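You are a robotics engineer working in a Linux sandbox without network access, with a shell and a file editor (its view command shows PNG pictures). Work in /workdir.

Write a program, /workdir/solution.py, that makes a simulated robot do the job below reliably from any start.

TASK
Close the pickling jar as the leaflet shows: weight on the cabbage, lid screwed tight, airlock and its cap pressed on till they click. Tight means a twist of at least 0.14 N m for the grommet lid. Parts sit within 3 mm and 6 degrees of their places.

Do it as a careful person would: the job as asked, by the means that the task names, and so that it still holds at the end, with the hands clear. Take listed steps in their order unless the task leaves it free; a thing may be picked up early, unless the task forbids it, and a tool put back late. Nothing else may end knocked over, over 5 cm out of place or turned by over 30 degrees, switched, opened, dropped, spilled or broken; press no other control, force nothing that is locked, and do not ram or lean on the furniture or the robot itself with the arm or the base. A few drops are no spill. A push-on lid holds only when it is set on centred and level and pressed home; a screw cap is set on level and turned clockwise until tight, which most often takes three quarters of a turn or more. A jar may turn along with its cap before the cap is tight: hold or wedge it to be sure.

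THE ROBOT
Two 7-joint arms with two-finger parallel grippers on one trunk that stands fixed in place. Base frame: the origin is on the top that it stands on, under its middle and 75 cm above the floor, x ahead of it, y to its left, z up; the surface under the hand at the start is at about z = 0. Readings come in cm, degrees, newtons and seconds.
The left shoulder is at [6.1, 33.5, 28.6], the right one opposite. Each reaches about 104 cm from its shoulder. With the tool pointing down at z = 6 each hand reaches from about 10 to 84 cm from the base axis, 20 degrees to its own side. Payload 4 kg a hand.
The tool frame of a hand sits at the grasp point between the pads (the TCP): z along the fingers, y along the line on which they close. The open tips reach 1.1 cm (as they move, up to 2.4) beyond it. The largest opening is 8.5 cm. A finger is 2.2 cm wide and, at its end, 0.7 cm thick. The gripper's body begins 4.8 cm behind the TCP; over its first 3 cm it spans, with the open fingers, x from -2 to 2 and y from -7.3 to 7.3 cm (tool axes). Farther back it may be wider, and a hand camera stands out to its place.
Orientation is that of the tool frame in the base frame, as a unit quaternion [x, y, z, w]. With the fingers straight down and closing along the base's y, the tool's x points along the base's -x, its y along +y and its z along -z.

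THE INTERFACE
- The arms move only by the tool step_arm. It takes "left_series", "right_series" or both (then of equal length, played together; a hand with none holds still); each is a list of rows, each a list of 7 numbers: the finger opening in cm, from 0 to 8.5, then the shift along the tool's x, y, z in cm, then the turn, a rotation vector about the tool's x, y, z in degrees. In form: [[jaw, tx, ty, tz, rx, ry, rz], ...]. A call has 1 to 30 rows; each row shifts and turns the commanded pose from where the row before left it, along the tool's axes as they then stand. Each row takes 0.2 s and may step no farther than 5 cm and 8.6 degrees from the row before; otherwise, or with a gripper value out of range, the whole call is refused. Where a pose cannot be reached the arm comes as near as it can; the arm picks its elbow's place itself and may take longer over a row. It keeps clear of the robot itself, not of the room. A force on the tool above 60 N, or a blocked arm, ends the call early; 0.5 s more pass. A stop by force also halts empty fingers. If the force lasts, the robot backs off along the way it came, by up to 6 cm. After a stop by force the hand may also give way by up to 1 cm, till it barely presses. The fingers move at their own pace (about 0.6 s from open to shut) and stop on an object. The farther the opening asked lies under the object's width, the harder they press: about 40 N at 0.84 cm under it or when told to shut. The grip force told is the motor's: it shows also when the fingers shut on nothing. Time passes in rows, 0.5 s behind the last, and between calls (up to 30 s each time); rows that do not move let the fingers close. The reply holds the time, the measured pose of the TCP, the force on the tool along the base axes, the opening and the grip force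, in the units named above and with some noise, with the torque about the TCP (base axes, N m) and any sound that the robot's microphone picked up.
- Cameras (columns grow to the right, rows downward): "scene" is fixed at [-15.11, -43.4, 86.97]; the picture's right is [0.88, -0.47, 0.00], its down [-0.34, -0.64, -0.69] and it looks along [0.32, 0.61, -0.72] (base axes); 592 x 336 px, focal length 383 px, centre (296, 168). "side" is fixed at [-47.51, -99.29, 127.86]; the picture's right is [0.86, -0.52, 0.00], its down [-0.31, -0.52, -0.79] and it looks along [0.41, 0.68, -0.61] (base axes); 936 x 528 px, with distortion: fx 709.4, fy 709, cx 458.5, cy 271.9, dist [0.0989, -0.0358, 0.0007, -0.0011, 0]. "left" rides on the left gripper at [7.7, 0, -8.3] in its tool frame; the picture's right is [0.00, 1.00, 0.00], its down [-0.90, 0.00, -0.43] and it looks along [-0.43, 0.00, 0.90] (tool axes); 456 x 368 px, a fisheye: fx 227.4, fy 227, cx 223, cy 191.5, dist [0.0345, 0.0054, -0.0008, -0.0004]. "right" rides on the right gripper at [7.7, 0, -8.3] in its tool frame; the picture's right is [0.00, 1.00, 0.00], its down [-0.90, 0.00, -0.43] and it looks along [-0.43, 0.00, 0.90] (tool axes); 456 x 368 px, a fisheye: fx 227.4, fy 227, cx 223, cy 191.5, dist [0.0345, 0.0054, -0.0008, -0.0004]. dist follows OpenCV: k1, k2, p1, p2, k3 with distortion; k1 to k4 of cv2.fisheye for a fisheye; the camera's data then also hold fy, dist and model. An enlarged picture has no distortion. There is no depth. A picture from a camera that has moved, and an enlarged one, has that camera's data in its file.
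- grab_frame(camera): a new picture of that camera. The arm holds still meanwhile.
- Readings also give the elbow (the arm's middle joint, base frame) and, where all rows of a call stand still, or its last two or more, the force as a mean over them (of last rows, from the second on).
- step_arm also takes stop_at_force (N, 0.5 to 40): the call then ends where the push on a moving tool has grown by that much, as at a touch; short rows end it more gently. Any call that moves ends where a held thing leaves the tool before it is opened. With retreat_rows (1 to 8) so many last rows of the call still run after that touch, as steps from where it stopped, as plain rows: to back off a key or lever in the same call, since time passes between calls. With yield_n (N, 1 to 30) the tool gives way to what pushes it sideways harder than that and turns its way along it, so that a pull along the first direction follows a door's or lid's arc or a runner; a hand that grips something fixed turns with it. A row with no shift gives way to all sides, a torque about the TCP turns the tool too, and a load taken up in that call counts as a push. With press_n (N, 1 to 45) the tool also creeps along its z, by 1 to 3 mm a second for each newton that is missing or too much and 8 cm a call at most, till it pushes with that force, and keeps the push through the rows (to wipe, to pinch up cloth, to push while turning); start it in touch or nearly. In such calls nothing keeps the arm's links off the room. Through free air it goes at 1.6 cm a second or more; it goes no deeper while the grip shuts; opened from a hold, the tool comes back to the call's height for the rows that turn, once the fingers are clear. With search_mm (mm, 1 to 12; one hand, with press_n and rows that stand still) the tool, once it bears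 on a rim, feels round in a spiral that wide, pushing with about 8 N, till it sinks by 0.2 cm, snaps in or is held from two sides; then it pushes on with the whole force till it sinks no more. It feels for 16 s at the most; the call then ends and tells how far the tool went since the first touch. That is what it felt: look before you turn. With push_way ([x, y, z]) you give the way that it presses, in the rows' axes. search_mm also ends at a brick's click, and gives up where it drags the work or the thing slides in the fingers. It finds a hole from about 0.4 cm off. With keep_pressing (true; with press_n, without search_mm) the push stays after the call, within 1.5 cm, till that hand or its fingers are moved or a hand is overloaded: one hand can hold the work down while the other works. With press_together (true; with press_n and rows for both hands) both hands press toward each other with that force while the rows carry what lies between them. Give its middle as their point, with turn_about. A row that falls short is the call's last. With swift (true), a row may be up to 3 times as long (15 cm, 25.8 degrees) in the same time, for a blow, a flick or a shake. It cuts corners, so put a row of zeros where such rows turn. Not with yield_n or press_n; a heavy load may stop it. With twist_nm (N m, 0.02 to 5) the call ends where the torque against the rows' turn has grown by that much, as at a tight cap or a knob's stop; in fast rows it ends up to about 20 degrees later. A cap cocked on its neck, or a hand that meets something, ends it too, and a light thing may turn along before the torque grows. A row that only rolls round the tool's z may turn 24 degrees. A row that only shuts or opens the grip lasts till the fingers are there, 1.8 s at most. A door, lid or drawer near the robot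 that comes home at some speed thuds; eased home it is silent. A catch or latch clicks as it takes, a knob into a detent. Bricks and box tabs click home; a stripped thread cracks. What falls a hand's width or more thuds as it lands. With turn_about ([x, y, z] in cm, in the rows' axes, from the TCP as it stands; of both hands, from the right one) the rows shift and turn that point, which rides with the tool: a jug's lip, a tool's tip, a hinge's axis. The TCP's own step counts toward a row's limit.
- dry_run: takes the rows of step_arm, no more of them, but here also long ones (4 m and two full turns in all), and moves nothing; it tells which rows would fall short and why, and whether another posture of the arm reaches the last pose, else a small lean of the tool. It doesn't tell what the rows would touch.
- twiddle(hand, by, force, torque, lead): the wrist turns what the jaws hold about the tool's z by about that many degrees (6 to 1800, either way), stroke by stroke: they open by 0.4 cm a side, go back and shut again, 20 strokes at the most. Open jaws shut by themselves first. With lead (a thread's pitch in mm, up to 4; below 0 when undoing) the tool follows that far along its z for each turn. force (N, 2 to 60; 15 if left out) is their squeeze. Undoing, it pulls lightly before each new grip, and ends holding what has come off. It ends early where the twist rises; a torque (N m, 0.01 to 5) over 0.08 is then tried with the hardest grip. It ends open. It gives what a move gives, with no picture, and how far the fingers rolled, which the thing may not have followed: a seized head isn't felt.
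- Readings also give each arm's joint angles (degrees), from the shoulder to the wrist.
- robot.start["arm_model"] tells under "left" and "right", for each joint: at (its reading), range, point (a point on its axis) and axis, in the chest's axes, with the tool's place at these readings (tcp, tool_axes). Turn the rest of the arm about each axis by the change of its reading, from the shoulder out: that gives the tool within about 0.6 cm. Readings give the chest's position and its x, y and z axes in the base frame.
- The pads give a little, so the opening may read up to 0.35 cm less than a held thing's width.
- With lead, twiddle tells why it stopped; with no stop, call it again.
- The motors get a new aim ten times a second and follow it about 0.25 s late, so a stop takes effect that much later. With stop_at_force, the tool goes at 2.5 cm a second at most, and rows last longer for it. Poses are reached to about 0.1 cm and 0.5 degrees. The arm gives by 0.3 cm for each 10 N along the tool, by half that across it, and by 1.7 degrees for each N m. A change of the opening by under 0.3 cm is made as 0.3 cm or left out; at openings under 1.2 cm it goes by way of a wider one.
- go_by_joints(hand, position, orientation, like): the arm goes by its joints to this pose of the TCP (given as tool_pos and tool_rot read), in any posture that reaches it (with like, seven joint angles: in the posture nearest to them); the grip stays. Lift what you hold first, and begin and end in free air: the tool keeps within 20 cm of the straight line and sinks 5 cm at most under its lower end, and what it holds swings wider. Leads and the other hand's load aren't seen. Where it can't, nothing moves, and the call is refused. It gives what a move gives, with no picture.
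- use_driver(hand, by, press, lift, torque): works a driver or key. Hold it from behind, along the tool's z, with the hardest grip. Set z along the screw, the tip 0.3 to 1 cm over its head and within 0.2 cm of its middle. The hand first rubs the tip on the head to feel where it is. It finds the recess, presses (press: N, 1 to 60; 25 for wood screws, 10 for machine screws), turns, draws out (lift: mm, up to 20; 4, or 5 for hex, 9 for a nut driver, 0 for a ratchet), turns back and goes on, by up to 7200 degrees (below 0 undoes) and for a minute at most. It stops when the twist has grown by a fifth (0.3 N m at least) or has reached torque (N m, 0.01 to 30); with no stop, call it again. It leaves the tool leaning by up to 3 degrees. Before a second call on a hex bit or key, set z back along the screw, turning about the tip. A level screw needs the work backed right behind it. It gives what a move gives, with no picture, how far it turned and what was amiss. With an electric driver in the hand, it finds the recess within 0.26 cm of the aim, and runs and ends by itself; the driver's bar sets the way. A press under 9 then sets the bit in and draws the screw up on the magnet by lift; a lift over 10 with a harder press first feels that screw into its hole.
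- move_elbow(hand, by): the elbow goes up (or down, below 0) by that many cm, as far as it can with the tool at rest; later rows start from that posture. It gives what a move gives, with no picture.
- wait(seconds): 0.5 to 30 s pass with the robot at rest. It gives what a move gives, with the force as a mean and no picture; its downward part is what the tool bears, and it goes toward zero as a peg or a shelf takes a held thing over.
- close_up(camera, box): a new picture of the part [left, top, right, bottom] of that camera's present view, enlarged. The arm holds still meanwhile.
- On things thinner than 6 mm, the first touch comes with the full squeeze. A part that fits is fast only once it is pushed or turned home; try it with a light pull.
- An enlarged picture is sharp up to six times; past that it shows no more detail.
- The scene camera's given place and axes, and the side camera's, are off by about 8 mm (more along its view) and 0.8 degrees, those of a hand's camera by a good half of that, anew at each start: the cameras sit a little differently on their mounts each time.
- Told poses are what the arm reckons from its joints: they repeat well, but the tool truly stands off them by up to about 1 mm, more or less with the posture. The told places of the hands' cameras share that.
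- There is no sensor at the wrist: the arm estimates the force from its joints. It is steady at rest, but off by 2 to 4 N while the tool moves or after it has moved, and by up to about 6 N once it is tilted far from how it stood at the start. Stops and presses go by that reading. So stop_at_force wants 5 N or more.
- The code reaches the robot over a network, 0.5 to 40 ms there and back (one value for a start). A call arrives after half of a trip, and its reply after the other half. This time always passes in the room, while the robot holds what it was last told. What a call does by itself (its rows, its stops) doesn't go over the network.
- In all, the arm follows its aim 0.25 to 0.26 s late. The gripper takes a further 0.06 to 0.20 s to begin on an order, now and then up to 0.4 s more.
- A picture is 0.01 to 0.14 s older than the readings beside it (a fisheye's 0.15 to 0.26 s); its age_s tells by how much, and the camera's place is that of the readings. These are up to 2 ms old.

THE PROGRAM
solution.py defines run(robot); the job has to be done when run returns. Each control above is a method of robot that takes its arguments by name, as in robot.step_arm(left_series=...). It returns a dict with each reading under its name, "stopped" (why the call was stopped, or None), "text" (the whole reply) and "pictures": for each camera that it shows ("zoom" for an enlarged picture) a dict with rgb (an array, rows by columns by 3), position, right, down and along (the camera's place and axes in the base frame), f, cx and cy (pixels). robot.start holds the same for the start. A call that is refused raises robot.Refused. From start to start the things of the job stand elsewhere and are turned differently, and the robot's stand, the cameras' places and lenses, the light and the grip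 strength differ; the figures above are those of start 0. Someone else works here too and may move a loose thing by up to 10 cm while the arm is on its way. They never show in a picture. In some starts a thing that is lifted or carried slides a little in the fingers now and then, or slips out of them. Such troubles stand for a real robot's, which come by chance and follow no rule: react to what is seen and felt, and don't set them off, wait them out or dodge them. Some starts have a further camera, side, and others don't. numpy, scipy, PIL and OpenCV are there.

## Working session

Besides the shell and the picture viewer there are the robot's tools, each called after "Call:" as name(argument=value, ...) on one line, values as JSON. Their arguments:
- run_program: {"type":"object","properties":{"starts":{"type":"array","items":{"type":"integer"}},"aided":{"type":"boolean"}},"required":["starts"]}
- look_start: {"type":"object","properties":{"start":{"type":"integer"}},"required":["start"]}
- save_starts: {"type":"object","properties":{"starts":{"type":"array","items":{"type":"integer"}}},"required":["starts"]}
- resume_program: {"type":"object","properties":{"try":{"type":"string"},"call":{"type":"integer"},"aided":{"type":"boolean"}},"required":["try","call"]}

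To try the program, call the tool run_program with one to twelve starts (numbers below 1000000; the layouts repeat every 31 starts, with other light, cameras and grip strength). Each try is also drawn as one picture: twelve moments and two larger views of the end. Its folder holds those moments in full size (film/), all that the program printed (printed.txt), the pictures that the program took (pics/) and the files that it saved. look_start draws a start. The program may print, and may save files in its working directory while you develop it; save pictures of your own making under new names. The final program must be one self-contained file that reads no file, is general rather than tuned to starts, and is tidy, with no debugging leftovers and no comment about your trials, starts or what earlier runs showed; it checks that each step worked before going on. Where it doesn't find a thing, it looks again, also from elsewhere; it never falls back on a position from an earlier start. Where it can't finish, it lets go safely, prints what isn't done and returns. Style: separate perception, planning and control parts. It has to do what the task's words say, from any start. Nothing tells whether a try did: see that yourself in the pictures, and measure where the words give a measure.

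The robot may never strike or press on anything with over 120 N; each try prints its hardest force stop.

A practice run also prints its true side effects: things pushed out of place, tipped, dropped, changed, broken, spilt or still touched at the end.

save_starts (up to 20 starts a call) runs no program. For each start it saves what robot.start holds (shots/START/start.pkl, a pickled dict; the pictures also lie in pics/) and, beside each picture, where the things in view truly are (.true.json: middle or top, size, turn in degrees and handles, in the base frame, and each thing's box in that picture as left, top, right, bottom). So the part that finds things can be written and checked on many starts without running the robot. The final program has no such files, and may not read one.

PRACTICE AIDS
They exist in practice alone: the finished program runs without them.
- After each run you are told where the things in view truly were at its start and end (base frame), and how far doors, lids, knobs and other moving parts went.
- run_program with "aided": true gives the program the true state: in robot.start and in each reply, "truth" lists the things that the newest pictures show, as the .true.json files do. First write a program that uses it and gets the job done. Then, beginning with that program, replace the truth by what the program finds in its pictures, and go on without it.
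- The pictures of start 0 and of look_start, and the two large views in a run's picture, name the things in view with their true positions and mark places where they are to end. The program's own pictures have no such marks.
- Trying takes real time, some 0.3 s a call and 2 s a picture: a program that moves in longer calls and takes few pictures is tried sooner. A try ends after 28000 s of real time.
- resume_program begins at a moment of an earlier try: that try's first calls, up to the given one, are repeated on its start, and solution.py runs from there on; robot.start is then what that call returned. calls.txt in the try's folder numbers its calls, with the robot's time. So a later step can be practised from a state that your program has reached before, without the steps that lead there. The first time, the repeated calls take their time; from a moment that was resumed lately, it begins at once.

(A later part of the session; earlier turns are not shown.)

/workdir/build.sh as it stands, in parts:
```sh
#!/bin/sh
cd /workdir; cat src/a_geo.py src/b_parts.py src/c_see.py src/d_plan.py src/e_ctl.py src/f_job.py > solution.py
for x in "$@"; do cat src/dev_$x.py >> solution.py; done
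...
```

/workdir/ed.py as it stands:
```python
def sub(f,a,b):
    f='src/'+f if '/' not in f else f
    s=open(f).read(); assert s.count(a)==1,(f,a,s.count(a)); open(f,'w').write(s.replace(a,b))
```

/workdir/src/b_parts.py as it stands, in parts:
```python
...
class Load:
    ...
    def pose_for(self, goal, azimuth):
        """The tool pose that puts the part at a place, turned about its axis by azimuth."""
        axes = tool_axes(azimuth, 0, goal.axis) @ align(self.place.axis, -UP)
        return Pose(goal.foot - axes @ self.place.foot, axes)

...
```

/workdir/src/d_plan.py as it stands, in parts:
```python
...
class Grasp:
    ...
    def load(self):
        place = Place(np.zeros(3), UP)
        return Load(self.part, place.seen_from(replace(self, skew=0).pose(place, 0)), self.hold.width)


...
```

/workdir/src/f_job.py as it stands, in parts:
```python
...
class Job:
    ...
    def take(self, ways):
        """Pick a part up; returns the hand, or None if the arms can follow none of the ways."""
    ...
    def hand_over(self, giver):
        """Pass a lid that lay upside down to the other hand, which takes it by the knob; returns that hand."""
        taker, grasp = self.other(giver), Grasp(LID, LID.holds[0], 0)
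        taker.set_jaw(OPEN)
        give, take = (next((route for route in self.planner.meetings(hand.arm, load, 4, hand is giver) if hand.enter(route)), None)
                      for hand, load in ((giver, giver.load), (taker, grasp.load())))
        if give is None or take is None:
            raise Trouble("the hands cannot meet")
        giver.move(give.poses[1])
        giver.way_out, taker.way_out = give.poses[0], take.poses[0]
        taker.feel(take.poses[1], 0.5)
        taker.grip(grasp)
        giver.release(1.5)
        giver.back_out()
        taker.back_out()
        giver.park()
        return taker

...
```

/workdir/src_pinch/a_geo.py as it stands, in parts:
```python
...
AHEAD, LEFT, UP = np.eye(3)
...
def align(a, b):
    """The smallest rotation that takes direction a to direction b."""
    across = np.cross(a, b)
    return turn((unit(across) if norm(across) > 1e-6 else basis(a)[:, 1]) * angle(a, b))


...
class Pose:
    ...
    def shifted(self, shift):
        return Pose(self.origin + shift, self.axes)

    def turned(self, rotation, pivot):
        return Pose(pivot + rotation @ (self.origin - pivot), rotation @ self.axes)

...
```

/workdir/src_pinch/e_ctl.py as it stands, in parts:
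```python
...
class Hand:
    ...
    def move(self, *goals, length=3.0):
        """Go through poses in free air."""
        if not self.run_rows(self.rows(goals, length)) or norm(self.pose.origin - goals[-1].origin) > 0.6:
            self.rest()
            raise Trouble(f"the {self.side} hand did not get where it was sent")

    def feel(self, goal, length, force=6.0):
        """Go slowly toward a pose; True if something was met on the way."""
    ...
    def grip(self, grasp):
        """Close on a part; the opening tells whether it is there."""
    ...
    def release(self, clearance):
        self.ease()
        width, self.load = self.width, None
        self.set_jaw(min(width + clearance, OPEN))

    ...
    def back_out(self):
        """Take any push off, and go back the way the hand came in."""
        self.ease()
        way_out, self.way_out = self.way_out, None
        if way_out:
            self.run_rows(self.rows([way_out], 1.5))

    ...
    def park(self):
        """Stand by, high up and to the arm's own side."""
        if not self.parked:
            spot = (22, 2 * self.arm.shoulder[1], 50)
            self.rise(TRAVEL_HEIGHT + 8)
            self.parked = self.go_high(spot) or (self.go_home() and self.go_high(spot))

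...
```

```bash
cd /workdir; cat src/d_plan.py
```

```text
# ======================================================================================
# Planning
# ======================================================================================

TRAVEL_HEIGHT = 33.0    # hand and load stay above this while the arm goes by its joints
MEETING = (38.0, 0.0, 47.0)     # in front of the robot and above everything on the table


class Arm:
    """Kinematics of one arm: a shoulder and a wrist of three joints each, and an elbow."""
    REACH = (25.0, 72.0)

    def __init__(self, start, side):
        model = start["arm_model"][side]
        chest = Pose(np.array(start["chest position"]), np.array(start["chest axes"]).T)
        self.side = side
        self.known = self.joints = np.array(model["at"])
        self.limits = np.array(model["range"]) + [4, -4]
        self.points = chest.outer(model["point"])
        self.joint_axes = unit(np.array(model["axis"]) @ chest.axes.T)
        self.tool = Pose(chest.outer(model["tcp"]), chest.axes @ np.array(model["tool_axes"]).T)
        self.upright, points, axes = self.forward(np.zeros(7))
        self.signs = np.sign(axes[:, 1] + axes[:, 2])
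        self.shoulder = np.array([*points[0, :2], points[1, 2]])
        self.links = np.diff([*points[[1, 3, 5], 2], self.upright.origin[2]])

    def forward(self, joints):
        """The tool's pose, and a point on and the direction of each joint's axis."""
        frame, points, axes = Pose(np.zeros(3), np.eye(3)), [], []
        for point, axis, change in zip(self.points, self.joint_axes, joints - self.known):
            points.append(frame.outer(point))
            axes.append(frame.axes @ axis)
            frame = frame.turned(turn(axes[-1] * change), points[-1])
        return Pose(frame.outer(self.tool.origin), frame.axes @ self.tool.axes), np.array(points), np.array(axes)

    def stretch(self, pose):
        return pose.origin - self.links[2] * pose.axes[:, 2] - self.shoulder

    def reaches(self, pose):
        return self.REACH[0] < norm(self.stretch(pose)) < self.REACH[1]

    def climb(self, pose, rise):
        """Poses that lead up by some height, bent toward or away from the shoulder where the reach ends."""
        poses = []
        for height in np.linspace(0, rise, 1 + int(np.ceil(max(rise, 0) / 7)))[1:]:
            stretch = self.stretch(pose) + height * UP
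            level = stretch * [1, 1, 0]
            near, far = np.sqrt(np.maximum(np.add(self.REACH, (1, -1)) ** 2 - stretch[2] ** 2, 0))
            poses.append(pose.shifted(height * UP + unit(level) * np.clip(norm(level), near, far) - level))
        return poses

    def postures(self, pose, swivel):
        """Joint angles within the limits that reach a pose, with the elbow swung out by swivel."""
        upper, lower, _ = self.links
        stretch = self.stretch(pose)
        span, way = norm(stretch), unit(stretch)
        along = (upper ** 2 - lower ** 2 + span ** 2) / (2 * span)
        elbow = along * way + np.sqrt(upper ** 2 - along ** 2) * turn(swivel * way) @ unit(UP - way * way[2])
        found = []
        for flip in (1, -1):
            first, second = self._bearing(elbow, flip)
            frame = turn(first * UP) @ turn(second * LEFT)
            third, fourth = self._bearing((stretch - elbow) @ frame, 1)
            rest = (frame @ turn(third * UP) @ turn(fourth * LEFT)).T @ pose.axes @ self.upright.axes.T
            for twist in (1, -1):
                fifth, sixth = self._bearing(rest[:, 2], twist)
                seventh = np.degrees(np.arctan2(twist * rest[2, 1], -twist * rest[2, 0]))
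                found.append(self.signs * [first, second, third, fourth, fifth, sixth, seventh])
        return [joints for joints in found if self.slack(joints) > 0]

    @staticmethod
    def _bearing(way, sign):
        return np.degrees([np.arctan2(sign * way[1], sign * way[0]), sign * np.arctan2(norm(way[:2]), way[2])])

    def slack(self, joints):
        return min((joints - self.limits[:, 0]).min(), (self.limits[:, 1] - joints).min())

    def follow(self, poses):
        """The easiest unbroken series of postures along poses, with its cost, or None."""
        spans = [norm(self.stretch(pose)) for pose in poses]
        spare = min(min(spans) - self.REACH[0], self.REACH[1] - max(spans))
        if spare < 0:
            return None
        for swivel in (0, 20, -20, 40, -40):
            choices, paths = [self.postures(pose, swivel) for pose in poses], []
            for first in choices[0] if all(choices) else []:
                path = [first]
                for choice in choices[1:]:
                    path.append(min(choice, key=lambda joints: np.abs(joints - path[-1]).sum()))
                path = np.array(path)
                if np.abs(np.diff(path[:, 4:], axis=0)).max(initial=0) < 40:
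                    cost = (abs(swivel) / 25 + max(0, 3 - spare) / 2 + np.abs(path[:, [2, 4]]).max() / 100
                            + max(0, 20 - self.slack(path)) / 15 + max(0, 25 - np.abs(path[:, 5]).min()) / 10
                            + np.abs(first - self.joints).max() / 400)
                    paths.append((cost, path))
            if paths:
                return min(paths, key=lambda entry: entry[0])
        return None

    def drift(self, poses):
        """The postures that the arm takes by itself along poses: it moves its joints as little as it can."""
        path = [self.joints]
        for goal in poses:
            pose, points, axes = self.forward(path[-1])
            slopes = np.vstack([np.radians(np.cross(axes, pose.origin - points).T), axes.T])
            path.append(path[-1] + np.linalg.pinv(slopes) @ [*(goal.origin - pose.origin), *turn_vector(goal.axes @ pose.axes.T)])

    def balls(self, joints):
        """The arm from the middle of the upper arm to the wrist, as balls in the base frame."""
        shoulder, elbow, wrist = self.forward(joints)[1][[1, 3, 5]]
        centres = np.vstack([np.linspace(shoulder, elbow, 7)[3:], np.linspace(elbow, wrist, 8)[1:]])
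        return np.column_stack([centres, np.full(len(centres), 6.5)])


class Bench:
    """What is known of the surroundings: the board, the parts, and the zones to keep out of."""

    def __init__(self, board=None, places=()):
        self.board = board
        self.places = dict(places)

    def without(self, part):
        return Bench(self.board, (entry for entry in self.places.items() if entry[0] is not part))

    def floor(self, point):
        """Height of the surface under a point."""
        on_board = self.board is None or np.all(np.abs(self.board.inner(point)[:2]) < BOARD_HALF)
        return BOARD_TOP if on_board else 0.0

    def floor_distance(self, points):
        board = box_distance(self.board.inner(points).T, (*-BOARD_HALF, -5), (*BOARD_HALF, BOARD_TOP))
        return np.minimum(points[:, 2], board)

    def fixture_distance(self, points):
        """Distance to the robot's stand, to the leaflet behind the board and to the rest of the table."""
        across, along, height = self.board.inner(points).T
        leaflet = np.maximum(0.94 * (BOARD_HALF[0] + 1 - across) + 0.34 * height, height - 28)
        tall = np.minimum(np.maximum(height - 38, 20 - points[:, 0]), height - 20)  # nothing tall stands by the arms' bases
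        beyond = np.maximum(BOARD_HALF[1] + 21 - np.abs(along), tall)
        for place in self.places.values():
            if abs(self.board.inner(place.foot)[1]) > BOARD_HALF[1] + 9:    # where a part has rolled, there is room
                beyond = np.maximum(beyond, 13 - norm((points - place.foot)[:, :2]))
        mirrored = np.column_stack([points[:, 0], np.abs(points[:, 1]), points[:, 2]])
        return np.min([leaflet, beyond,
                       box_distance((norm(points[:, :2]), height), (-5, -5), (5, 8.7)),
                       box_distance(points.T, (-11.5, -2.7, 8.5), (7.8, 2.7, 10.4)),
                       line_distance(points, (0, 0, 10), (-24, 0, 90)) - 2.5,
                       line_distance(mirrored, (6, 33, 0), (6, 33, 30)) - 4.7,
                       norm(mirrored - (6, 33, 28)) - 7.0,
                       SOCKET.distance(Place(self.board.outer(SOCKET_AT), UP), points)], axis=0)

    def clearance(self, balls, apart_from=None, floor=True):
        """The gap left between balls and the surroundings."""
        points = balls[:, :3]
        gaps = self.fixture_distance(points)
        if floor:
            gaps = np.minimum(gaps, self.floor_distance(points))
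        for part, place in self.places.items():
            near = norm(points - part.middle(place)) < part.extent + balls[:, 3] + 3
            if part is not apart_from and near.any():
                gaps[near] = np.minimum(gaps[near], part.distance(place, points[near]))
        return (gaps - balls[:, 3]).min()


def placed_balls(poses, balls):
    return np.vstack([np.column_stack([pose.outer(balls[:, :3]), balls[:, 3]]) for pose in poses])


def body_balls(width, load=None):
    hand = hand_balls(round(width, 1))
    return hand if load is None else np.vstack([hand, load.balls()])


def lowest_point(pose, width, load):
    balls = placed_balls([pose], body_balls(width, load))
    return (balls[:, 2] - balls[:, 3]).min()


def filled_in(poses, length=2.5):
    return poses[:1] + [step for a, b in zip(poses, poses[1:]) for step in a.steps_to(b, length, 15.0)]


def over(start, goal):
    """From one pose to another: first up, then across, then down."""
    rise = goal.origin[2] - start.origin[2]
    return [start.shifted(rise * UP) if rise > 0 else goal.shifted(-rise * UP), goal]


@dataclass(frozen=True, eq=False)
class Route:
    """Poses to go through, the first of them in free air."""
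    arm: Arm
    poses: list
    lead: list          # the way down to them from the travelling height
    joints: np.ndarray  # the posture in which to begin that way
    cost: float


@dataclass(frozen=True)
class Grasp:
    """How a part is taken: where along it, and at what tilt of the fingers against its axis."""
    part: Part
    hold: Hold
    tilt: float
    skew: float = 0.0   # a lying part may be met at a slant
    sweep: int = 0      # how far the hand is to turn it clockwise

    @property
    def span(self):
        """The opening at which the pads meet the part."""
        skew = np.radians(abs(self.skew))
        return (self.hold.width + 2.2 * np.sin(skew)) / np.cos(skew)

    @property
    def opening(self):
        return min(self.span + self.hold.play, OPEN)

    @property
    def height(self):
        """Where along the part the middle line of the pads crosses its axis."""
        tilt = np.radians(abs(self.tilt))
        return self.hold.lowest + self.hold.reach * np.cos(tilt) + 1.1 * np.sin(tilt)

    @property
    def bite(self):
        """How far the pads reach beyond the part's foot, when they come from that end."""
        tilt = np.radians(abs(self.tilt))
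        return self.height + 1 / max(abs(np.cos(tilt)) / self.hold.reach, np.sin(tilt) / 1.1)

    def pose(self, place, azimuth):
        axes = tool_axes(azimuth, self.tilt, place.axis)
        centre = place.at(self.height) + self.hold.beside * axes[:, 1]
        pose = Pose(centre + (self.hold.reach - tip_reach(self.hold.width)) * axes[:, 2], axes)
        return pose.turned(turn(self.skew * UP), centre)

    def load(self):
        place = Place(np.zeros(3), UP)
        return Load(self.part, place.seen_from(replace(self, skew=0).pose(place, 0)), self.hold.width)


class Planner:
    """Finds grasps, viewpoints and routes that the arm can reach and that touch nothing."""

    def __init__(self, bench):
        self.bench = bench
        self.variety = 0.0      # lets other choices win, after the best ones have failed
        self.dice = np.random.default_rng(0)

    def cheapest(self, options, check, count=1):
        """The best results of check over (cost, option) pairs, which are tried in order of their cost."""
        found = []
        options = [(cost + self.variety * self.dice.random() ** 0.2, option) for cost, option in options]
        for cost, option in sorted(options, key=lambda entry: entry[0]):
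            if len(found) >= count + 9 or (len(found) >= count and cost + 0.7 > found[count - 1][0]):
                break
            route = check(option)
            if route is not None:
                found.append((cost + route.cost, option, route))
                found.sort(key=lambda entry: entry[0])
        return [(option, replace(route, cost=cost - self.variety)) for cost, option, route in found[:count]]

    def route(self, arm, poses, width, load=None, wanted=1.0, beyond=()):
        """Check a series of poses; those beyond it only have to be in reach. None if it cannot be done."""
        hand = body_balls(width)
        if not all(map(arm.reaches, poses)) or self.bench.clearance(placed_balls(poses[-1:], hand)) < 0:
            return None
        lead = [*arm.climb(poses[0], TRAVEL_HEIGHT - lowest_point(poses[0], width, load))[::-1], poses[0]]
        dense = filled_in(lead + poses[1:])
        balls = placed_balls(dense, hand)
        if self.bench.clearance(balls) < 0:
            return None
        if load:
            along, at_end = (self.bench.clearance(placed_balls(series, load.balls()), load.part, False)
                             for series in (dense, dense[-1:]))
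            if along < min(-0.25, at_end - 0.1):
                return None
        followed = arm.follow(dense + filled_in([poses[-1], *beyond])[1:])
        if followed is None:
            return None
        cost, path = followed
        gap = self.bench.clearance(np.vstack([balls[balls[:, 3] > 0.3], *map(arm.balls, path[::-3])]))
        return Route(arm, poses, lead, path[0], cost + 2 * max(0, wanted - gap) / wanted) if gap > 0 else None

    def arm_keeps_clear(self, arm, poses):
        """Whether the arm, left to itself from its present posture, can follow poses and touches nothing."""
        dense = filled_in(poses)
        if not all(map(arm.reaches, dense)):
            return False
        path = arm.drift(dense)
        return arm.slack(path) > -3 and self.bench.clearance(np.vstack([*map(arm.balls, path[::2])])) > 0

    def way_in(self, arm, start, width, load):
        """A pose to which a load can go on the level toward the middle of the board and then rise, or None."""
        middle = load.part.middle(load.place.carried_by(start))
        along = self.bench.board.inner(middle)[1]
        shift = (self.bench.board.outer((1.0, np.clip(along, -10, 10), 0)) - middle) * [1, 1, 0]
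        balls, rise = body_balls(width, load), TRAVEL_HEIGHT - lowest_point(start, width, load)
        for length in np.arange(norm(shift), 2, -1.5):
            goal = start.shifted(length * unit(shift))
            poses = [start, goal, *arm.climb(goal, rise)]
            if self.bench.clearance(placed_balls(filled_in(poses, 1.5)[1:], balls)) > 0.7 and self.arm_keeps_clear(arm, poses):
                return goal
        return None

    def crossings(self, route, start, width, load):
        """Ways on straight lines from a pose to the first one of a route, the lowest first."""
        ends = [(pose, lowest_point(pose, width, load)) for pose in (start, route.poses[0])]
        for level in np.arange(max(height for _, height in ends), TRAVEL_HEIGHT + 4, 4.0):
            up, down = ([pose, *route.arm.climb(pose, level - height)] for pose, height in ends)
            across = filled_in([up[-1], down[-1]])
            if (self.bench.clearance(placed_balls(across, body_balls(width, load))) > 1.0
                    and self.arm_keeps_clear(route.arm, up + down[::-1] + route.poses[1:])):
                yield up[1:] + down[::-1]

    def deliveries(self, arm, load, count=1):
        """Routes that bring a held part straight down onto its seat, or as near as it may be let go."""
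        part = load.part
        seat = self.bench.places[JAR].raised(part.seat)
        unseen = is_hidden(CAMERA.origin, part.skin(load.place), load.width).mean()
        poor_view = 6 * max(0, unseen - 0.5) + max(0, angle(CAMERA.axes[:, 2], -load.place.axis) - 50) / 20

        def check(azimuth):
            pose = load.pose_for(seat, azimuth)
            for drop in np.arange(0, part.drop + 0.01, 0.15):
                if self.bench.clearance(placed_balls([pose.shifted(drop * UP)], body_balls(load.width + 1))) > 0:
                    poses = [pose.shifted(height * UP) for height in (part.entry + 1.5, drop)]
                    route = self.route(arm, poses, load.width + 1, wanted=1.5)
                    return route and replace(route, cost=route.cost + drop)
            return None

        return [route for _, route in self.cheapest([(poor_view, 140 * i) for i in range(18)], check, count)]

    def set_downs(self, arm, load, count=1, below=None):
        """Routes that put a held part down on a free spot of the board: upright, lying, or at worst as it hangs.

        With below, only rests with less than that tilt will do.
        """
        part, bench = load.part, self.bench
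        rests = [(0, UP)] * (0 in part.rests)
        if 90 in part.rests + part.tumbles and (below or 180) > 90:
            rests += [(1 if 90 in part.rests else 3, axis) for axis in (LEFT, -LEFT, -AHEAD, AHEAD)]
        if below is None:
            hanging = tool_axes(0, 0) @ load.place.axis
            rests.append((8 + angle(hanging, UP) / 20, hanging))
        options = []
        for across, along in itertools.product((-7, -2, 3, 8), range(-20, 21, 5)):
            spot = bench.board.outer((across, along, BOARD_TOP))
            cramp = self.cramp(part, spot)
            for cost, axis in rests if cramp < 3.5 else []:
                place = part.resting(spot, axis)
                poses = [load.pose_for(place, azimuth) for azimuth in range(0, 360, 30)]
                options += [(cost + cramp + (angle(pose.axes[:, 2], -UP) / 40) ** 2, pose) for pose in poses]
        found = self.cheapest(options, lambda pose: self.route(arm, [pose.shifted(3 * UP), pose], load.width + 2, load), count)
        return [route for _, route in found]

    def meetings(self, arm, load, count=1, giving=True):
        """Routes to the spot where the lid goes from hand to hand, with its knob toward the hand that takes it."""
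        place = Place(np.array(MEETING), LEFT * np.sign(arm.shoulder[1]) * (-1 if giving else 1))
        poses = [load.pose_for(place, azimuth) for azimuth in range(0, 360, 30)]
        options = [(0, [pose.shifted(-10 * pose.axes[:, 2]), pose]) for pose in poses]
        return [route for _, route in self.cheapest(options, lambda way: self.route(arm, way, load.width + 2, load), count)]

    def pickups(self, arms, part, holds, skews, onward, count=3):
        """Ways to take a part from which onward(arm, load) finds a route: (grasp, route) pairs."""
        place, known = self.bench.places[part], {}

        def check(option):
            arm, grasp, azimuth, slanting = option
            key, pose = (arm, grasp.hold, grasp.tilt), grasp.pose(place, azimuth)
            start = pose.shifted(6 * (-pose.axes[:, 2] if slanting else UP))
            if known.get(key) == [] or grasp.bite < 0.65 or not arm.reaches(pose) or not self.fits_round(grasp, start, pose):
                return None
            route = self.route(arm, [start, pose], grasp.opening, grasp.load())
            if route and key not in known:
                known[key] = onward(arm, grasp.load())
            return replace(route, cost=route.cost + known[key][0].cost) if route and known[key] else None

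        options = []
        tilts = (0, 5, 10, 15, 20, 27, 35, 45, 55, 65, 73, 81, 90, 99, 107, 115, 125, 135, 150, 165, 180)
        for tilt, azimuth in itertools.product({*tilts, *(-tilt for tilt in tilts)}, range(0, 360, 10)):
            axes = tool_axes(azimuth, tilt, place.axis)
            lean, roll = angle(axes[:, 2], -UP), abs(angle(axes[:, 1], UP) - 90)
            if lean < 60 and roll < 35:
                for hold, skew, (arm, extra) in itertools.product(holds, skews, arms):
                    cost = extra + hold.cost + roll / 12 + (lean / 35) ** 2 + abs(tilt) / 30 + abs(skew) / 10
                    options += [(cost + 0.3 * slanting, (arm, Grasp(part, hold, tilt, skew), azimuth, slanting))
                                for slanting in range(1 + (lean > 8))]
        return [(option[1], route) for option, route in self.cheapest(options, check, count)]

    def to_the_jar(self, arms, part):
        """Ways to take a part so that it can be put in its place."""
        return self.pickups(arms, part, part.holds, (0,), self.deliveries)

    def into_the_open(self, arms, part):
        """Ways to take a part that lies badly, only to put it down turned over or with more room."""
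        tilt, holds = self.bench.places[part].tilt, part.rough_holds or part.holds
        skews = (0, 15, -15, 28, -28, 40, -40) if 90 in part.rests and abs(tilt - 90) < 30 else (0,)
        tumbled = tilt > max(part.rests) + 35
        if tumbled and part is LID:
            return self.pickups(arms, part, LID_SKIRT, skews, self.meetings)
        return (tumbled and self.pickups(arms, part, holds, skews, partial(self.set_downs, below=tilt - 30))
                or self.pickups(arms, part, holds, skews, self.set_downs))

    def rakes(self, arms, part):
        """Ways to draw a part that cannot be taken toward more room with a fingertip: (opening, route) pairs."""
        place = self.bench.places[part]
        middle, skin, floor = part.middle(place), part.skin(place), self.bench.floor(part.middle(place))
        rest = Planner(self.bench.without(part))

        def check(option):
            arm, width, touching, way, length = option
            hand = body_balls(width)[:, :3]
            starts = (touching.shifted(-back * way) for back in np.arange(0.5, 7, 0.4))
            start = next((pose for pose in starts if part.distance(place, pose.outer(hand)).min() > 0.4), None)
            for above in [] if start is None else [start.shifted(3 * UP), start.shifted(2 * UP - 5 * start.axes[:, 2])]:
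                poses = [above, start, *(pose.shifted((length + 0.4) * way) for pose in (start, above))]
                route = self.route(arm, poses[:2], width) and rest.route(arm, poses, width)
                if route:
                    return route
            return None

        moves, options = [], []
        for way, length in itertools.product(map(heading, range(0, 360, 15)), (3, 6)):
            swept = np.vstack([skin + step * way for step in range(1, length + 1)])
            free = rest.bench.clearance(np.column_stack([swept, np.zeros(len(swept))]), None, False) > 0.3
            gain = self.cramp(part, middle) - self.cramp(part, middle + length * way)
            if free and gain > 0.3 and self.bench.floor_distance(swept).min() > -0.2:
                moves.append((2 * abs(np.sin(2 * np.radians(angle(way, place.axis)))) - 2 * gain, way, length))
        for (arm, extra), azimuth, tilt, finger, lift in itertools.product(arms, range(0, 360, 15), range(-50, 51, 10), (0, 1, -1), (0.1, 1.0)):
            axes, width = tool_axes(azimuth, tilt), OPEN * abs(finger)
            pose = Pose(middle - axes @ (0, finger * OPEN / 2, tip_reach(width)), axes)
            pose = pose.shifted((floor + lift - lowest_point(pose, width, None)) * UP)
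            if arm.reaches(pose) and rest.bench.clearance(placed_balls([pose], body_balls(width))) > 0:
                options += [(cost + extra + lift + (tilt / 35) ** 2, (arm, width, pose, way, length)) for cost, way, length in moves]
        return [(option[1], route) for option, route in self.cheapest(options, check, 3)]

    def cramp(self, part, spot):
        """How awkward a spot is for a part: near other things, or close under a shoulder."""
        room = self.bench.clearance(np.array([[*spot[:2], 3.0, part.extent]]), part, False)
        return max(0, 9 - room) / 2 + max(0, 30 - np.hypot(spot[0] - 6, abs(spot[1]) - 33)) / 8

    def fits_round(self, grasp, start, pose):
        """Whether the open fingers get round the part, and close, without meeting anything."""
        closed = placed_balls([pose], body_balls(grasp.hold.width))
        return (self.bench.clearance(closed, grasp.part) > 0
                and self.bench.clearance(placed_balls(start.steps_to(pose, 1.0, 15.0)[2:], body_balls(grasp.opening))) > 0)

    def viewpoint(self, arm, part, choices, width, load=None, distance=22.0, then=()):
        """A route from a pose in which the hand's camera sees a part clearly, on through further poses.

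        choices lists (cost, tool axes).
        """
        place = self.bench.places[part]
        skin, middle = part.skin(place), place.at(part.height * 0.6)
        others = [(other, there) for other, there in self.bench.places.items() if norm((there.foot - place.foot)[:2]) > 2]

        def check(pose):
            rays = unit(CAMERA.inner(pose.inner(skin)))
            if (np.any(np.abs(rays[:, :2]) > (0.8, 0.7))
                    or is_hidden(CAMERA.origin, pose.inner(skin), width, load).mean() > 0.03
                    or self.bench.clearance(placed_balls([pose], body_balls(width, load))) < 1.2):
                return None
            poses = [pose, *over(pose, then[0])] if then else [pose]
            route = self.route(arm, poses, width, load, 1.0 if then else 3.0, then[1:])
            if route is None:
                return None
            eye = pose.outer(CAMERA.origin)
            rays = (eye + (skin - eye) * np.linspace(0.2, 0.95, 24)[:, None, None]).reshape(-1, 3)
            gaps = np.min([self.bench.fixture_distance(rays), *(other.distance(there, rays) for other, there in others)], axis=0)
            blocked = (gaps < 0).reshape(24, -1).any(axis=0).mean()
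            return replace(route, poses=poses + list(then[1:]), cost=route.cost + 10 * blocked) if blocked < 0.4 else None

        in_cup = part is BELL and place.foot[2] > JAR.height
        options, best_slant = [], 36 if part is JAR else 0 if in_cup else 18
        for (cost, axes), upward, sideways, extra in itertools.product(choices, (0, 9, 18, 27), (0, -20, 20, -36, 36), (0, 6, 12, 20)):
            way = axes @ CAMERA.axes @ turn(upward * AHEAD) @ turn(sideways * LEFT) @ UP
            slant = angle(way, -UP)
            if slant < 62 and (part is not CAP or abs(way @ place.axis) > 0.5):     # its ends tell which way up it is
                pose = Pose(middle - (distance + extra) * way - axes @ CAMERA.origin, axes)
                options.append((cost + extra / 6 + abs(sideways) / 30 + ((slant - best_slant) / 18) ** 2, pose))
        found = self.cheapest(options, check)
        return found[0][1] if found else None

    def from_above(self, arms, part, hold, sweeps=(0,), tilts=(0, 5, 10, 20, 30), azimuths=range(0, 360, 30)):
        """Ways to meet a part on the jar from above and turn clockwise by a sweep: (grasp, route) pairs."""
        place = self.bench.places[part]

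        def check(option):
            arm, grasp, azimuth = option
            poses = [grasp.pose(place, azimuth - turned) for turned in range(0, grasp.sweep + 1, 15)]
            return self.route(arm, [poses[0].shifted(3.5 * UP), *poses], grasp.opening, wanted=2.0)

        options = [(extra + abs(tilt) / 4 + (max(sweeps) - sweep) / 40, (arm, Grasp(part, hold, tilt, sweep=sweep), azimuth))
                   for arm, extra in arms for tilt in {*tilts, *(-tilt for tilt in tilts)}
                   for sweep in sweeps for azimuth in azimuths]
        return [(option[1], route) for option, route in self.cheapest(options, check, 3)]

    def regrips(self, arms, part, offset):
        """Ways to take a part by its knob where it lies off centre in its place.

        The pads lie along the weight's offset and close along the bell's; only their corners fit into the cup.
        """
        azimuths = np.degrees(np.arctan2(offset[1], offset[0])) + np.array([0, 180, 15, -15, 165, -165])
        if part is WEIGHT:
            return self.from_above(arms, part, part.knob, azimuths=azimuths)
        return Planner(self.bench.without(CUP)).from_above(arms, part, part.knob, tilts=(45,), azimuths=azimuths + 90)

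    def swing_is_clear(self, arm, goal, width, load):
        """Whether hand and load stay clear while the joints go evenly to a posture."""
        poses = [arm.forward(joints)[0] for joints in np.linspace(arm.joints, goal, 25)]
        if self.bench.board is None:
            return all(lowest_point(pose, width, load) > TRAVEL_HEIGHT + 4 for pose in poses)
        return self.bench.clearance(placed_balls(poses, body_balls(width, load))) > 0.5
```

```bash
cd /workdir; ls runs | tail -5; tail -60 runs/048*/log.txt | cut -c1-260
```

```text
044_start94
045_start81
046_start93
047_start94
048_start94
 202.4   18 #7    fit see airlock cup q0.34 s0.20 [ 0.4  -5.93  1.75] t90.0 err [-16.17  15.9   -1.05] true tilt 91 r [71, -12, 52, 92, 9, 96, 161]
 202.4   20 #8    fit see airlock cup q0.97 s0.87 [ 22.83 -20.6    2.86] t93.1 err [-0.05  0.1  -0.18] true tilt 91 r [71, -12, 52, 92, 9, 96, 161]
 202.4   22 #9    fit see float bell q0.99 s0.73 [ 22.57 -51.03   1.1 ] t0.0 err [-0.03  0.07  0.  ] true tilt 0 r [71, -12, 52, 92, 9, 96, 161]
 202.4   24 #10    fit see vent cap q1.00 s0.96 [ 28.91 -54.05   1.1 ] t0.0 err [-0.09  0.05 -0.  ] true tilt 0 r [71, -12, 52, 92, 9, 96, 161]
 202.4   24 #10 STEP screw_on
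 202.4   25 #10  pickups lid deliveries 2s []
 202.4   39 #10  pickups lid meetings 14s [('right', 0.5, 150, 0, 9.6), ('left', 0.5, 150, 0, 10.1), ('right', 0.5, 150, 0, 10.6)]
 234.4   69 #16    fit see lid q1.00 s0.94 [ 14.33 -28.04   3.61] t179.8 err [ 0.02 -0.04  0.01] true tilt 180 r [25, 18, 0, 138, -2, 54, -2]
 240.1   73 #19     step 12 {'stop_at_force': 6.0} [13.48, -23.67, 5.33] F [-2.7, 0.4, 0.9] T 0.17 w 2.16 
 241.5   75 #20   grip right lid 0.4 [ 13.44 -23.78   5.32]
 242.3   77 #21     move err [-0.07 -0.05  0.05]
 243.4   80 #22     move err [ 0.17  0.05 -0.  ]
 253.9   96 #25     swing with load True
 254.7   97 #27     move err [-0.08 -0.04 -0.02]
 287.0  135 #32     move err [-0.02  0.03 -0.04]
 291.7  141 #33     step 21 {'stop_at_force': 6.0} [37.99, 4.1, 47.09] F [4.3, 1.6, 0.4] T -0.81 w 8.52 
 293.1  143 #34   grip left lid 4.64 [38.    4.15 47.14]
 293.1  144 #35 PEEK before [([38.0, 2.0, 47.2], 95)] 89.8371367465247
 294.3  146 #37 PEEK after [([38.0, 1.9, 47.2], 94)] None
 309.6  172 #41   REFUSED go_by_joints it found no way there; nothing moved
 309.6  172 #41     swing with load False
 309.6  172 #41   enter failed [ 32.4  -10.95   8.3 ]
 309.6  172 #42   REFUSED go_by_joints it found no way there; nothing moved
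 309.6  173 #42     swing with load False
 309.6  173 #42   enter failed [ 32.49 -15.95   8.3 ]
 309.6  173 #43   REFUSED go_by_joints it found no way there; nothing moved
 309.6  173 #43     swing with load False
 309.6  173 #43   enter failed [ 37.4  -10.86   8.3 ]
 309.6  173 #43 TROUBLE there is no room to put the lid down
 309.6  182 #44   REFUSED go_by_joints it found no way there; nothing moved
 309.6  182 #44     swing with load False
 309.6  182 #44   enter failed [ 32.4  -10.95   8.3 ]
 309.6  182 #45   REFUSED go_by_joints it found no way there; nothing moved
 309.6  182 #45     swing with load False
 309.6  182 #45   enter failed [ 32.49 -15.95   8.3 ]
 309.6  182 #46   REFUSED go_by_joints it found no way there; nothing moved
 309.6  182 #46     swing with load False
 309.6  182 #46   enter failed [ 37.4  -10.86   8.3 ]
 309.6  182 #46 TROUBLE there is no room to put the lid down
 309.6  189 #47   REFUSED go_by_joints it found no way there; nothing moved
 309.6  189 #47     swing with load False
 309.6  189 #47   enter failed [ 32.4  -10.95   8.3 ]
 309.6  190 #48   REFUSED go_by_joints it found no way there; nothing moved
 309.6  190 #48     swing with load False
 309.6  190 #48   enter failed [ 32.49 -15.95   8.3 ]
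 309.6  190 #49   REFUSED go_by_joints it found no way there; nothing moved
 309.6  190 #49     swing with load False
 309.6  190 #49   enter failed [ 37.4  -10.86   8.3 ]
 309.6  190 #49 TROUBLE there is no room to put the lid down
 309.6  196 #50   REFUSED go_by_joints it found no way there; nothing moved
 309.6  196 #50     swing with load False
 309.6  196 #50   enter failed [ 32.4  -10.95   8.3 ]
 309.6  197 #51   REFUSED go_by_joints it found no way there; nothing moved
 309.6  197 #51     swing with load False
 309.6  197 #51   enter failed [ 32.49 -15.95   8.3 ]
 309.6  197 #52   REFUSED go_by_joints it found no way there; nothing moved
 309.6  197 #52     swing with load False
 309.6  197 #52   enter failed [ 37.4  -10.86   8.3 ]
 309.6  197 #52 TROUBLE there is no room to put the lid down
 309.6  197 #52 END
```

```bash
cd /workdir; cat src/a_geo.py src/b_parts.py
```

```text
"""Close a pickling jar: weight, screw lid, airlock cup, float bell and vent cap.

Lengths are in cm, angles in degrees, forces in N and torques in N m.
The file holds, in this order: geometry, models, perception, planning, control and the job.
"""
import itertools
from dataclasses import dataclass, replace
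from functools import lru_cache, partial, reduce

import cv2
import numpy as np
from scipy.optimize import least_squares
from scipy.spatial.transform import Rotation


# ======================================================================================
# Geometry
# ======================================================================================

AHEAD, LEFT, UP = np.eye(3)


def norm(vectors):
    return np.sqrt(np.einsum("...i,...i", vectors, vectors))


def unit(vectors):
    return vectors / np.maximum(norm(vectors), 1e-9)[..., None]


def turn(vector):
    """Matrix of a rotation vector in degrees."""
    return cv2.Rodrigues(np.radians(np.asarray(vector, float)))[0]


def turn_vector(matrix):
    return np.degrees(Rotation.from_matrix(matrix).as_rotvec())


def angle(a, b):
    return np.degrees(np.arctan2(norm(np.cross(a, b)), np.sum(a * b, axis=-1)))


def align(a, b):
    """The smallest rotation that takes direction a to direction b."""
    across = np.cross(a, b)
    return turn((unit(across) if norm(across) > 1e-6 else basis(a)[:, 1]) * angle(a, b))


def heading(azimuth):
    return turn(azimuth * UP) @ AHEAD


def basis(axis):
    """Axes (as columns) whose z is the given axis and whose y is level."""
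    level = np.cross(UP, axis)
    level = unit(level) if norm(level) > 0.1 else unit(np.cross(axis, AHEAD))
    return np.column_stack([np.cross(level, axis), level, axis])


def box_distance(coordinates, low, high):
    """Signed distance to a box along the axes; the points come as one array per coordinate."""
    excess = [np.maximum(a - values, values - b) for values, a, b in zip(coordinates, low, high)]
    return np.sqrt(sum(np.maximum(e, 0) ** 2 for e in excess)) + np.minimum(reduce(np.maximum, excess), 0)


def line_distance(points, start, end):
    way = np.subtract(end, start)
    share = np.clip((points - start) @ way / (way @ way), 0, 1)
    return norm(points - start - share[..., None] * way)


@dataclass(frozen=True, eq=False)
class Pose:
    """A frame: its origin and its axes (as columns)."""
    origin: np.ndarray
    axes: np.ndarray

    def outer(self, points):
        return np.asarray(points) @ self.axes.T + self.origin

    def inner(self, points):
        return (points - self.origin) @ self.axes

    def shifted(self, shift):
        return Pose(self.origin + shift, self.axes)

    def turned(self, rotation, pivot):
        return Pose(pivot + rotation @ (self.origin - pivot), rotation @ self.axes)

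    def steps_to(self, goal, length, degrees):
        """Evenly spaced poses after this one, up to the goal."""
        shift, roll = goal.origin - self.origin, turn_vector(goal.axes @ self.axes.T)
        count = int(np.ceil(max(norm(shift) / length, norm(roll) / degrees, 1)))
        return [Pose(self.origin + shift * i / count, turn(roll * i / count) @ self.axes)
                for i in range(1, count + 1)]


@dataclass(frozen=True, eq=False)
class Place:
    """Where a round part is: the middle of its foot and the direction from foot to top."""
    foot: np.ndarray
    axis: np.ndarray

    def at(self, height):
        return self.foot + height * self.axis

    def raised(self, height):
        return Place(self.at(height), self.axis)

    def seen_from(self, pose):
        return Place(pose.inner(self.foot), self.axis @ pose.axes)

    def carried_by(self, pose):
        return Place(pose.outer(self.foot), pose.axes @ self.axis)

    def polar(self, points):
        """Radius and height of points in the part's own frame."""
        offset = points - self.foot
        height = offset @ self.axis
        return np.sqrt(np.maximum(norm(offset) ** 2 - height ** 2, 0)), height

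    def circle(self, radius, height, count):
        phase = np.linspace(0, 2 * np.pi, count, endpoint=False)
        spokes = np.column_stack([np.cos(phase), np.sin(phase)]) @ basis(self.axis)[:, :2].T
        return self.at(height) + radius * spokes

    @property
    def tilt(self):
        return angle(self.axis, UP)


# ======================================================================================
# Models of the parts and of the hand
# ======================================================================================

@dataclass(frozen=True)
class Hold:
    """A stretch of a part that the pads can take."""
    width: float
    lowest: float       # the pads stay above this height of the part
    reach: float        # how far the tips go past the part's axis
    play: float = 2.0   # by how much the fingers open wider on their way in
    cost: float = 0.0
    beside: float = 0.0     # how far from the axis, where they pinch a wall


@dataclass(frozen=True)
class Part:
    name: str
    rings: tuple        # its body: inner radius, outer radius, bottom, top
    looks: tuple = ()   # what a camera sees of it: radius, bottom, top, tint
    marks: tuple = ()   # dark lines drawn round it: radius, height
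    rests: tuple = (0,)     # tilts at which it is laid out on the bench
    tumbles: tuple = ()     # and those at which it may also come to rest after a fall
    holds: tuple = ()
    rough_holds: tuple = ()     # good enough to move it into the open
    seat: float = 0.0   # height of its foot above the jar's foot once it is home
    entry: float = 0.0  # from this far above its seat it may touch something
    drop: float = 0.0   # how far above its seat it may be let go
    play: tuple = ()    # how far beside and above its seat, and how tilted, it can be once it is set on
    crown: Hold = None  # where the fingertips can press on it from above
    knob: Hold = None   # where they can take it again once it lies in its place

    @property
    def radius(self):
        return max(ring[1] for ring in self.rings)

    @property
    def height(self):
        return max(ring[3] for ring in self.rings)

    @property
    def extent(self):
        return np.hypot(self.radius, self.height / 2)

    def middle(self, place):
        return place.at(self.height / 2)

    def resting(self, spot, axis):
        """Its place with a given axis, its middle over a spot and its lowest point as high as that spot."""
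        place = Place(spot - axis * self.height / 2, axis)
        return Place(place.foot + (spot[2] - self.skin(place)[:, 2].min()) * UP, axis)

    def distance(self, place, points):
        polar = place.polar(points)
        return np.min([box_distance(polar, (inner or -outer, bottom), (outer, top))
                       for inner, outer, bottom, top in self.rings], axis=0)

    def sits(self, place, jar):
        """Whether it stands on the jar, centred, level and low enough."""
        beside, height = jar.polar(place.foot)
        return beside < self.play[0] and -1 < height - self.seat < self.play[1] and place.tilt < self.play[2]

    def skin(self, place):
        """Points spread over the outside of the part."""
        return np.vstack([place.circle(outer, height, 16) for _, outer, bottom, top in self.rings
                          for height in np.linspace(bottom, top, 2 + int((top - bottom) / 2))])


JAR = Part("jar",
           rings=((0, 5.1, 0, 1.5), (0, 4.85, 1.5, 9.2), (4.5, 4.85, 9.2, 11.4), (3.6, 3.95, 11.4, 13.4)),
           looks=((4.6, 1.3, 9.2, "purple"), (5.16, 0.3, 1.3, "teal")))
WEIGHT = Part("weight",
              rings=((0, 3.3, 0, 1.4), (0, 0.9, 1.4, 3.6)),
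              looks=((3.32, 0.25, 1.2, "pale"), (0.9, 1.2, 3.45, "pale")),
              tumbles=(90, 137.5, 180), holds=(Hold(1.8, 1.85, 0.8),),
              rough_holds=(Hold(1.8, 1.85, 0.8), Hold(6.6, 0.2, 0.8, 1.5, 1.0), Hold(6.6, 1.4, 0.8, 1.5, 1.0)),
              seat=9.2, entry=4.6, drop=0.9, play=(1.5, 0.8, 6), knob=Hold(1.8, 2.5, 0.8, 1.0))
LID = Part("lid",
           rings=((4.1, 4.5, 0, 1.2), (0, 4.5, 1.2, 1.6), (0, 2.25, 1.6, 3.4), (0.42, 0.9, 3.4, 3.6)),
           looks=((4.533, 0.15, 1.6, "teal"), (2.165, 1.6, 3.4, "teal"), (0.92, 3.4, 3.6, "orange")),
           tumbles=(171.6, 180), holds=(Hold(4.5, 2.0, 0.7),),
           seat=12.2, entry=1.6, play=(0.8, 1.0, 6))
CUP = Part("airlock cup",
           rings=((0, 0.4, 0, 2.6), (0, 1.75, 2.6, 2.9), (1.55, 1.75, 2.9, 8.8)),
           looks=((1.745, 2.63, 8.83, "pale"), (0.41, 0.03, 2.63, "pale")), marks=((1.75, 5.55),),
           rests=(90,), tumbles=(180,), holds=(Hold(3.5, 4.4, 1.0), Hold(3.5, 5.6, 0.6, 1.2, cost=1.5)),
           rough_holds=tuple(Hold(3.5, lowest, 0.4, 1.2, abs(lowest - 4.6) / 2) for lowest in (3.2, 4.6, 6.0, 7.0)),
           seat=13.2, entry=3.0, play=(0.5, 0.8, 6), crown=Hold(2.7, 9.1, 0, 0))
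BELL = Part("float bell",
            rings=((0, 1.05, 0, 3.4), (0, 0.4, 3.4, 5.2)),
            looks=((1.055, 0.01, 3.36, "yellow"), (0.403, 3.36, 5.2, "yellow")),
            rests=(0, 90), holds=(Hold(0.8, 3.9, 0.5, 1.5),),
            rough_holds=(Hold(2.1, 0.6, 0.5, 1.5), Hold(2.1, 0.6, 0.15, 1.2, 1.0), Hold(2.1, -0.4, 0.15, 1.2, 1.5)),
            seat=17.0, entry=5.4, drop=2.2, play=(0.7, 1.0, 12), knob=Hold(0.8, 4.65, 1.1, 1.7))
CAP = Part("vent cap",
           rings=((0, 2.15, 0, 2.0),),
           looks=((2.168, 0.1, 1.96, "red"),),
           tumbles=(90,), holds=(Hold(4.3, 0.45, 0.8), Hold(4.3, 0.45, 0.5, 1.0, cost=1.5)),
           rough_holds=tuple(Hold(4.3, lowest, reach, play, cost) for lowest in (0.0, 0.45, 1.2)
                             for reach, play, cost in ((0.8, 2.0, 0.0), (0.5, 1.0, 1.5))),
           seat=21.2, entry=1.3, play=(0.5, 0.6, 6), crown=Hold(0, 2.3, 0, 0))
SOCKET = Part("socket", rings=((0, 1.4, 0, 3.0),))
PARTS = (JAR, LID, WEIGHT, CUP, BELL, CAP)

CAP_BORE = 1.78
LID_SKIRT = tuple(Hold(0.5, lowest, 1.2, 1.7, beside=beside)
                  for lowest in (0.85, 0.35, -0.2, -0.65, -0.85) for beside in (4.28, -4.28))
THREAD_PITCH = 0.4
THREAD_RISE = 0.6       # a lid that is only set on stands this much above its seat
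BOARD_HALF = np.array([13.5, 26.0])
BOARD_TOP = 1.1
SOCKET_AT = (-10.0, 18.5, BOARD_TOP)
OPEN = 8.5
CAMERA = Pose(np.array([7.7, 0, -8.3]), np.array([[0, -0.903, -0.430], [1, 0, 0], [0, -0.430, 0.903]]))


def tool_axes(azimuth, tilt, axis=UP):
    """Fingers down along an axis and tilted about their closing line; below 0 the camera is the lower side."""
    return basis(axis) @ turn(azimuth * UP) @ np.diag([-1.0, 1.0, -1.0]) @ turn(tilt * LEFT)


def tip_reach(width):
    """How far the fingertips stand out beyond the TCP at this opening."""
    return np.sqrt(5.715 ** 2 - (width / 2 - 0.55) ** 2) - 3.256


def hand_boxes(width):
    """The gripper as boxes in the tool frame: low corner, high corner, margin to keep."""
    tip, gap = tip_reach(width), width / 2
    finger = [((-1.1, gap, tip - 0.6), (1.1, gap + 0.8, tip), 0.2),
              ((-1.1, gap, tip - 3.8), (1.1, gap + 1.4, tip - 0.6), 0.2),
              ((-2.0, gap, tip - 6.0), (2.0, min(gap + 3.6, 7.4), tip - 3.8), 0.4),
              ((-2.0, 0.0, -9.5), (2.0, 6.3 + 0.13 * width, -4.8), 0.5)]
    mirrored = [((low[0], -high[1], low[2]), (high[0], -low[1], high[2]), margin) for low, high, margin in finger]
    cameras = [((3.5, -1.5, -11.6), (9.8, 1.5, -8.2), 0.7), ((3.3, -4.6, -16.8), (8.0, 4.6, -14.0), 0.7),
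               ((-5.6, -1.5, -12.0), (-2.0, 1.5, -8.0), 0.5)]
    return finger + mirrored + cameras


@lru_cache(maxsize=None)
def hand_balls(width):
    """The hand as balls in the tool frame: rows of x, y, z and radius."""
    balls = [(0, 0, -depth, 4.6) for depth in (11.5, 14, 17, 20, 23, 27)]
    for low, high, margin in hand_boxes(width):
        ticks = [np.linspace(a, b, 2 + int((b - a) / (0.5 + 3 * margin))) for a, b in zip(low, high)]
        balls += [(*point, margin) for point in itertools.product(*ticks)]
    return np.array(balls)


@dataclass(frozen=True, eq=False)
class Load:
    """A part in the hand, with its place in the tool frame."""
    part: Part
    place: Place
    width: float

    def pose_for(self, goal, azimuth):
        """The tool pose that puts the part at a place, turned about its axis by azimuth."""
        axes = tool_axes(azimuth, 0, goal.axis) @ align(self.place.axis, -UP)
        return Pose(goal.foot - axes @ self.place.foot, axes)

    def pose_near(self, goal, pose):
        """The tool pose that puts the part at a place with the least turn from a given pose."""
        axes = align(pose.axes @ self.place.axis, goal.axis) @ pose.axes
        return Pose(goal.foot - axes @ self.place.foot, axes)

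    def balls(self):
        skin = self.part.skin(self.place)
        return np.column_stack([skin, np.full(len(skin), 0.5)])


def is_hidden(eye, points, width, load=None):
    """Which points (tool frame) the fingers or their load hide from the eye."""
    way = points - eye
    way = np.where(np.abs(way) < 1e-9, 1e-9, way)
    hidden = np.zeros(len(points), bool)
    for low, high, _ in hand_boxes(width)[:8]:
        near, far = (np.subtract(low, 0.15) - eye) / way, (np.add(high, 0.15) - eye) / way
        entry, leave = np.minimum(near, far).max(axis=1), np.maximum(near, far).min(axis=1)
        hidden |= (entry < leave) & (entry > 0) & (entry < 1)
    if load is not None:
        rays = eye + unit(way)[:, None] * np.arange(6, 20, 0.6)[:, None]
        hidden |= load.part.distance(load.place, rays).min(axis=1) < 0.5
    return hidden
```

```bash
cd /workdir; cat > /tmp/e1.py <<'EOF'
import ed
ed.sub('d_plan.py','''        poses = [load.pose_for(place, azimuth) for azimuth in range(0, 360, 30)]
        options = [(0, [pose.shifted(-10 * pose.axes[:, 2]), pose]) for pose in poses]
''','''        options = []
        for azimuth in range(0, 360, 30):
            pose = load.pose_for(place, azimuth)
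            before = pose.shifted(-10 * pose.axes[:, 2])
            options.append((0, [before.turned(align(pose.axes[:, 2], -UP), before.origin), before, pose]))
''')
ed.sub('f_job.py','''        giver.move(give.poses[1])
        giver.way_out, taker.way_out = give.poses[0], take.poses[0]
        taker.feel(take.poses[1], 0.5)
        taker.grip(grasp)
        giver.release(1.5)
        giver.back_out()
        taker.back_out()
        giver.park()
''','''        giver.move(*give.poses[1:])
        taker.move(take.poses[1])
        giver.way_out, taker.way_out = give.poses[1], take.poses[1]
        taker.feel(take.poses[2], 0.5)
        taker.grip(grasp)
        giver.release(1.5)
        for hand, route in ((giver, give), (taker, take)):
            hand.back_out()
            hand.move(route.poses[0])
        giver.park()
''')
EOF
PYTHONPATH=/workdir python3 /tmp/e1.py; cat t21.py; ./build.sh log res x4; timeout 500 python3 t21.py 180 0 8
```

```text
from t2 import *
from t10 import layout
for seed in range(int(sys.argv[2]),int(sys.argv[3])):
    b=layout(seed);r=np.random.default_rng(seed+99);part=LID;b.places[WEIGHT]=b.places[JAR].raised(WEIGHT.seat);del b.places[part]
    while True:
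        c=b.board.outer((r.uniform(-19,10),r.uniform(-22,22),0));c[2]=b.floor(c)
        pl=part.resting(c,turn(r.uniform(0,360)*UP)@turn(float(sys.argv[1])*LEFT)@UP);S=part.skin(pl)
        if b.clearance(np.column_stack([S,np.zeros(len(S))]),None,False)>.3 and b.floor_distance(S).min()>-.05: break
    b.places[part]=pl;A={s:Arm(st,s) for s in('right','left')};arms=[(A['right'],0),(A['left'],1.5)];P=Planner(b);t=time.time()
    w=P.into_the_open(arms,part);o='NONE'
    if w:
        g,ro=w[0];del b.places[part];T=A['left' if ro.arm.side=='right' else 'right'];L=Grasp(LID,LID.holds[0],0).load()
        m=P.meetings(ro.arm,g.load(),4);k=P.meetings(T,L,4,False);s=P.set_downs(T,L)
        o='%s l%.1f t%d c%.1f give %s take %s down %s'%(ro.arm.side[0],g.hold.lowest,g.tilt,ro.cost,[round(float(x.cost),1) for x in m],[round(float(x.cost),1) for x in k],[round(float(x.cost),1) for x in s])
    print(seed,b.board.origin[:2],c[:2].round(),o,'%.0fs'%(time.time()-t),flush=True)
0 [30  8] [39. 13.] r l0.3 t165 c7.8 give [1.9, 2.0] take [1.7, 1.8, 1.8, 1.9] down [1.7] 3s
1 [ 25.5 -37. ] [ 31. -33.] r l0.3 t165 c8.8 give [1.9, 2.0, 2.2, 2.4] take [2.0, 2.1, 2.1, 2.2] down [2.7] 3s
2 [30  8] [38.  2.] r l0.3 t165 c8.4 give [1.9, 2.0] take [1.7, 1.8, 1.8, 1.9] down [0.6] 3s
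3 [30  8] [37. 11.] r l0.3 t165 c7.8 give [1.9, 2.0] take [1.7, 1.8, 1.8, 1.9] down [0.6] 4s
4 [ 30.2 -31. ] [ 36. -15.] r l0.3 t165 c7.9 give [1.9, 2.0, 2.2, 2.4] take [2.0, 2.1, 2.1, 2.2] down [3.5] 4s
5 [ 30.2 -31. ] [ 36. -23.] r l0.3 t165 c8.0 give [1.9, 2.0, 2.2, 2.4] take [2.0, 2.1, 2.1, 2.2] down [3.5] 3s
6 [ 25.5 -37. ] [ 25. -15.] r l0.3 t165 c8.2 give [1.9, 2.0, 2.2, 2.4] take [2.0, 2.1, 2.1, 2.2] down [2.7] 3s
7 [ 25.6 -10.6] [ 35. -31.] r l0.3 t165 c8.3 give [1.8, 2.1, 2.6, 2.7] take [1.7, 1.8, 1.8, 1.9] down [4.0] 3s
```

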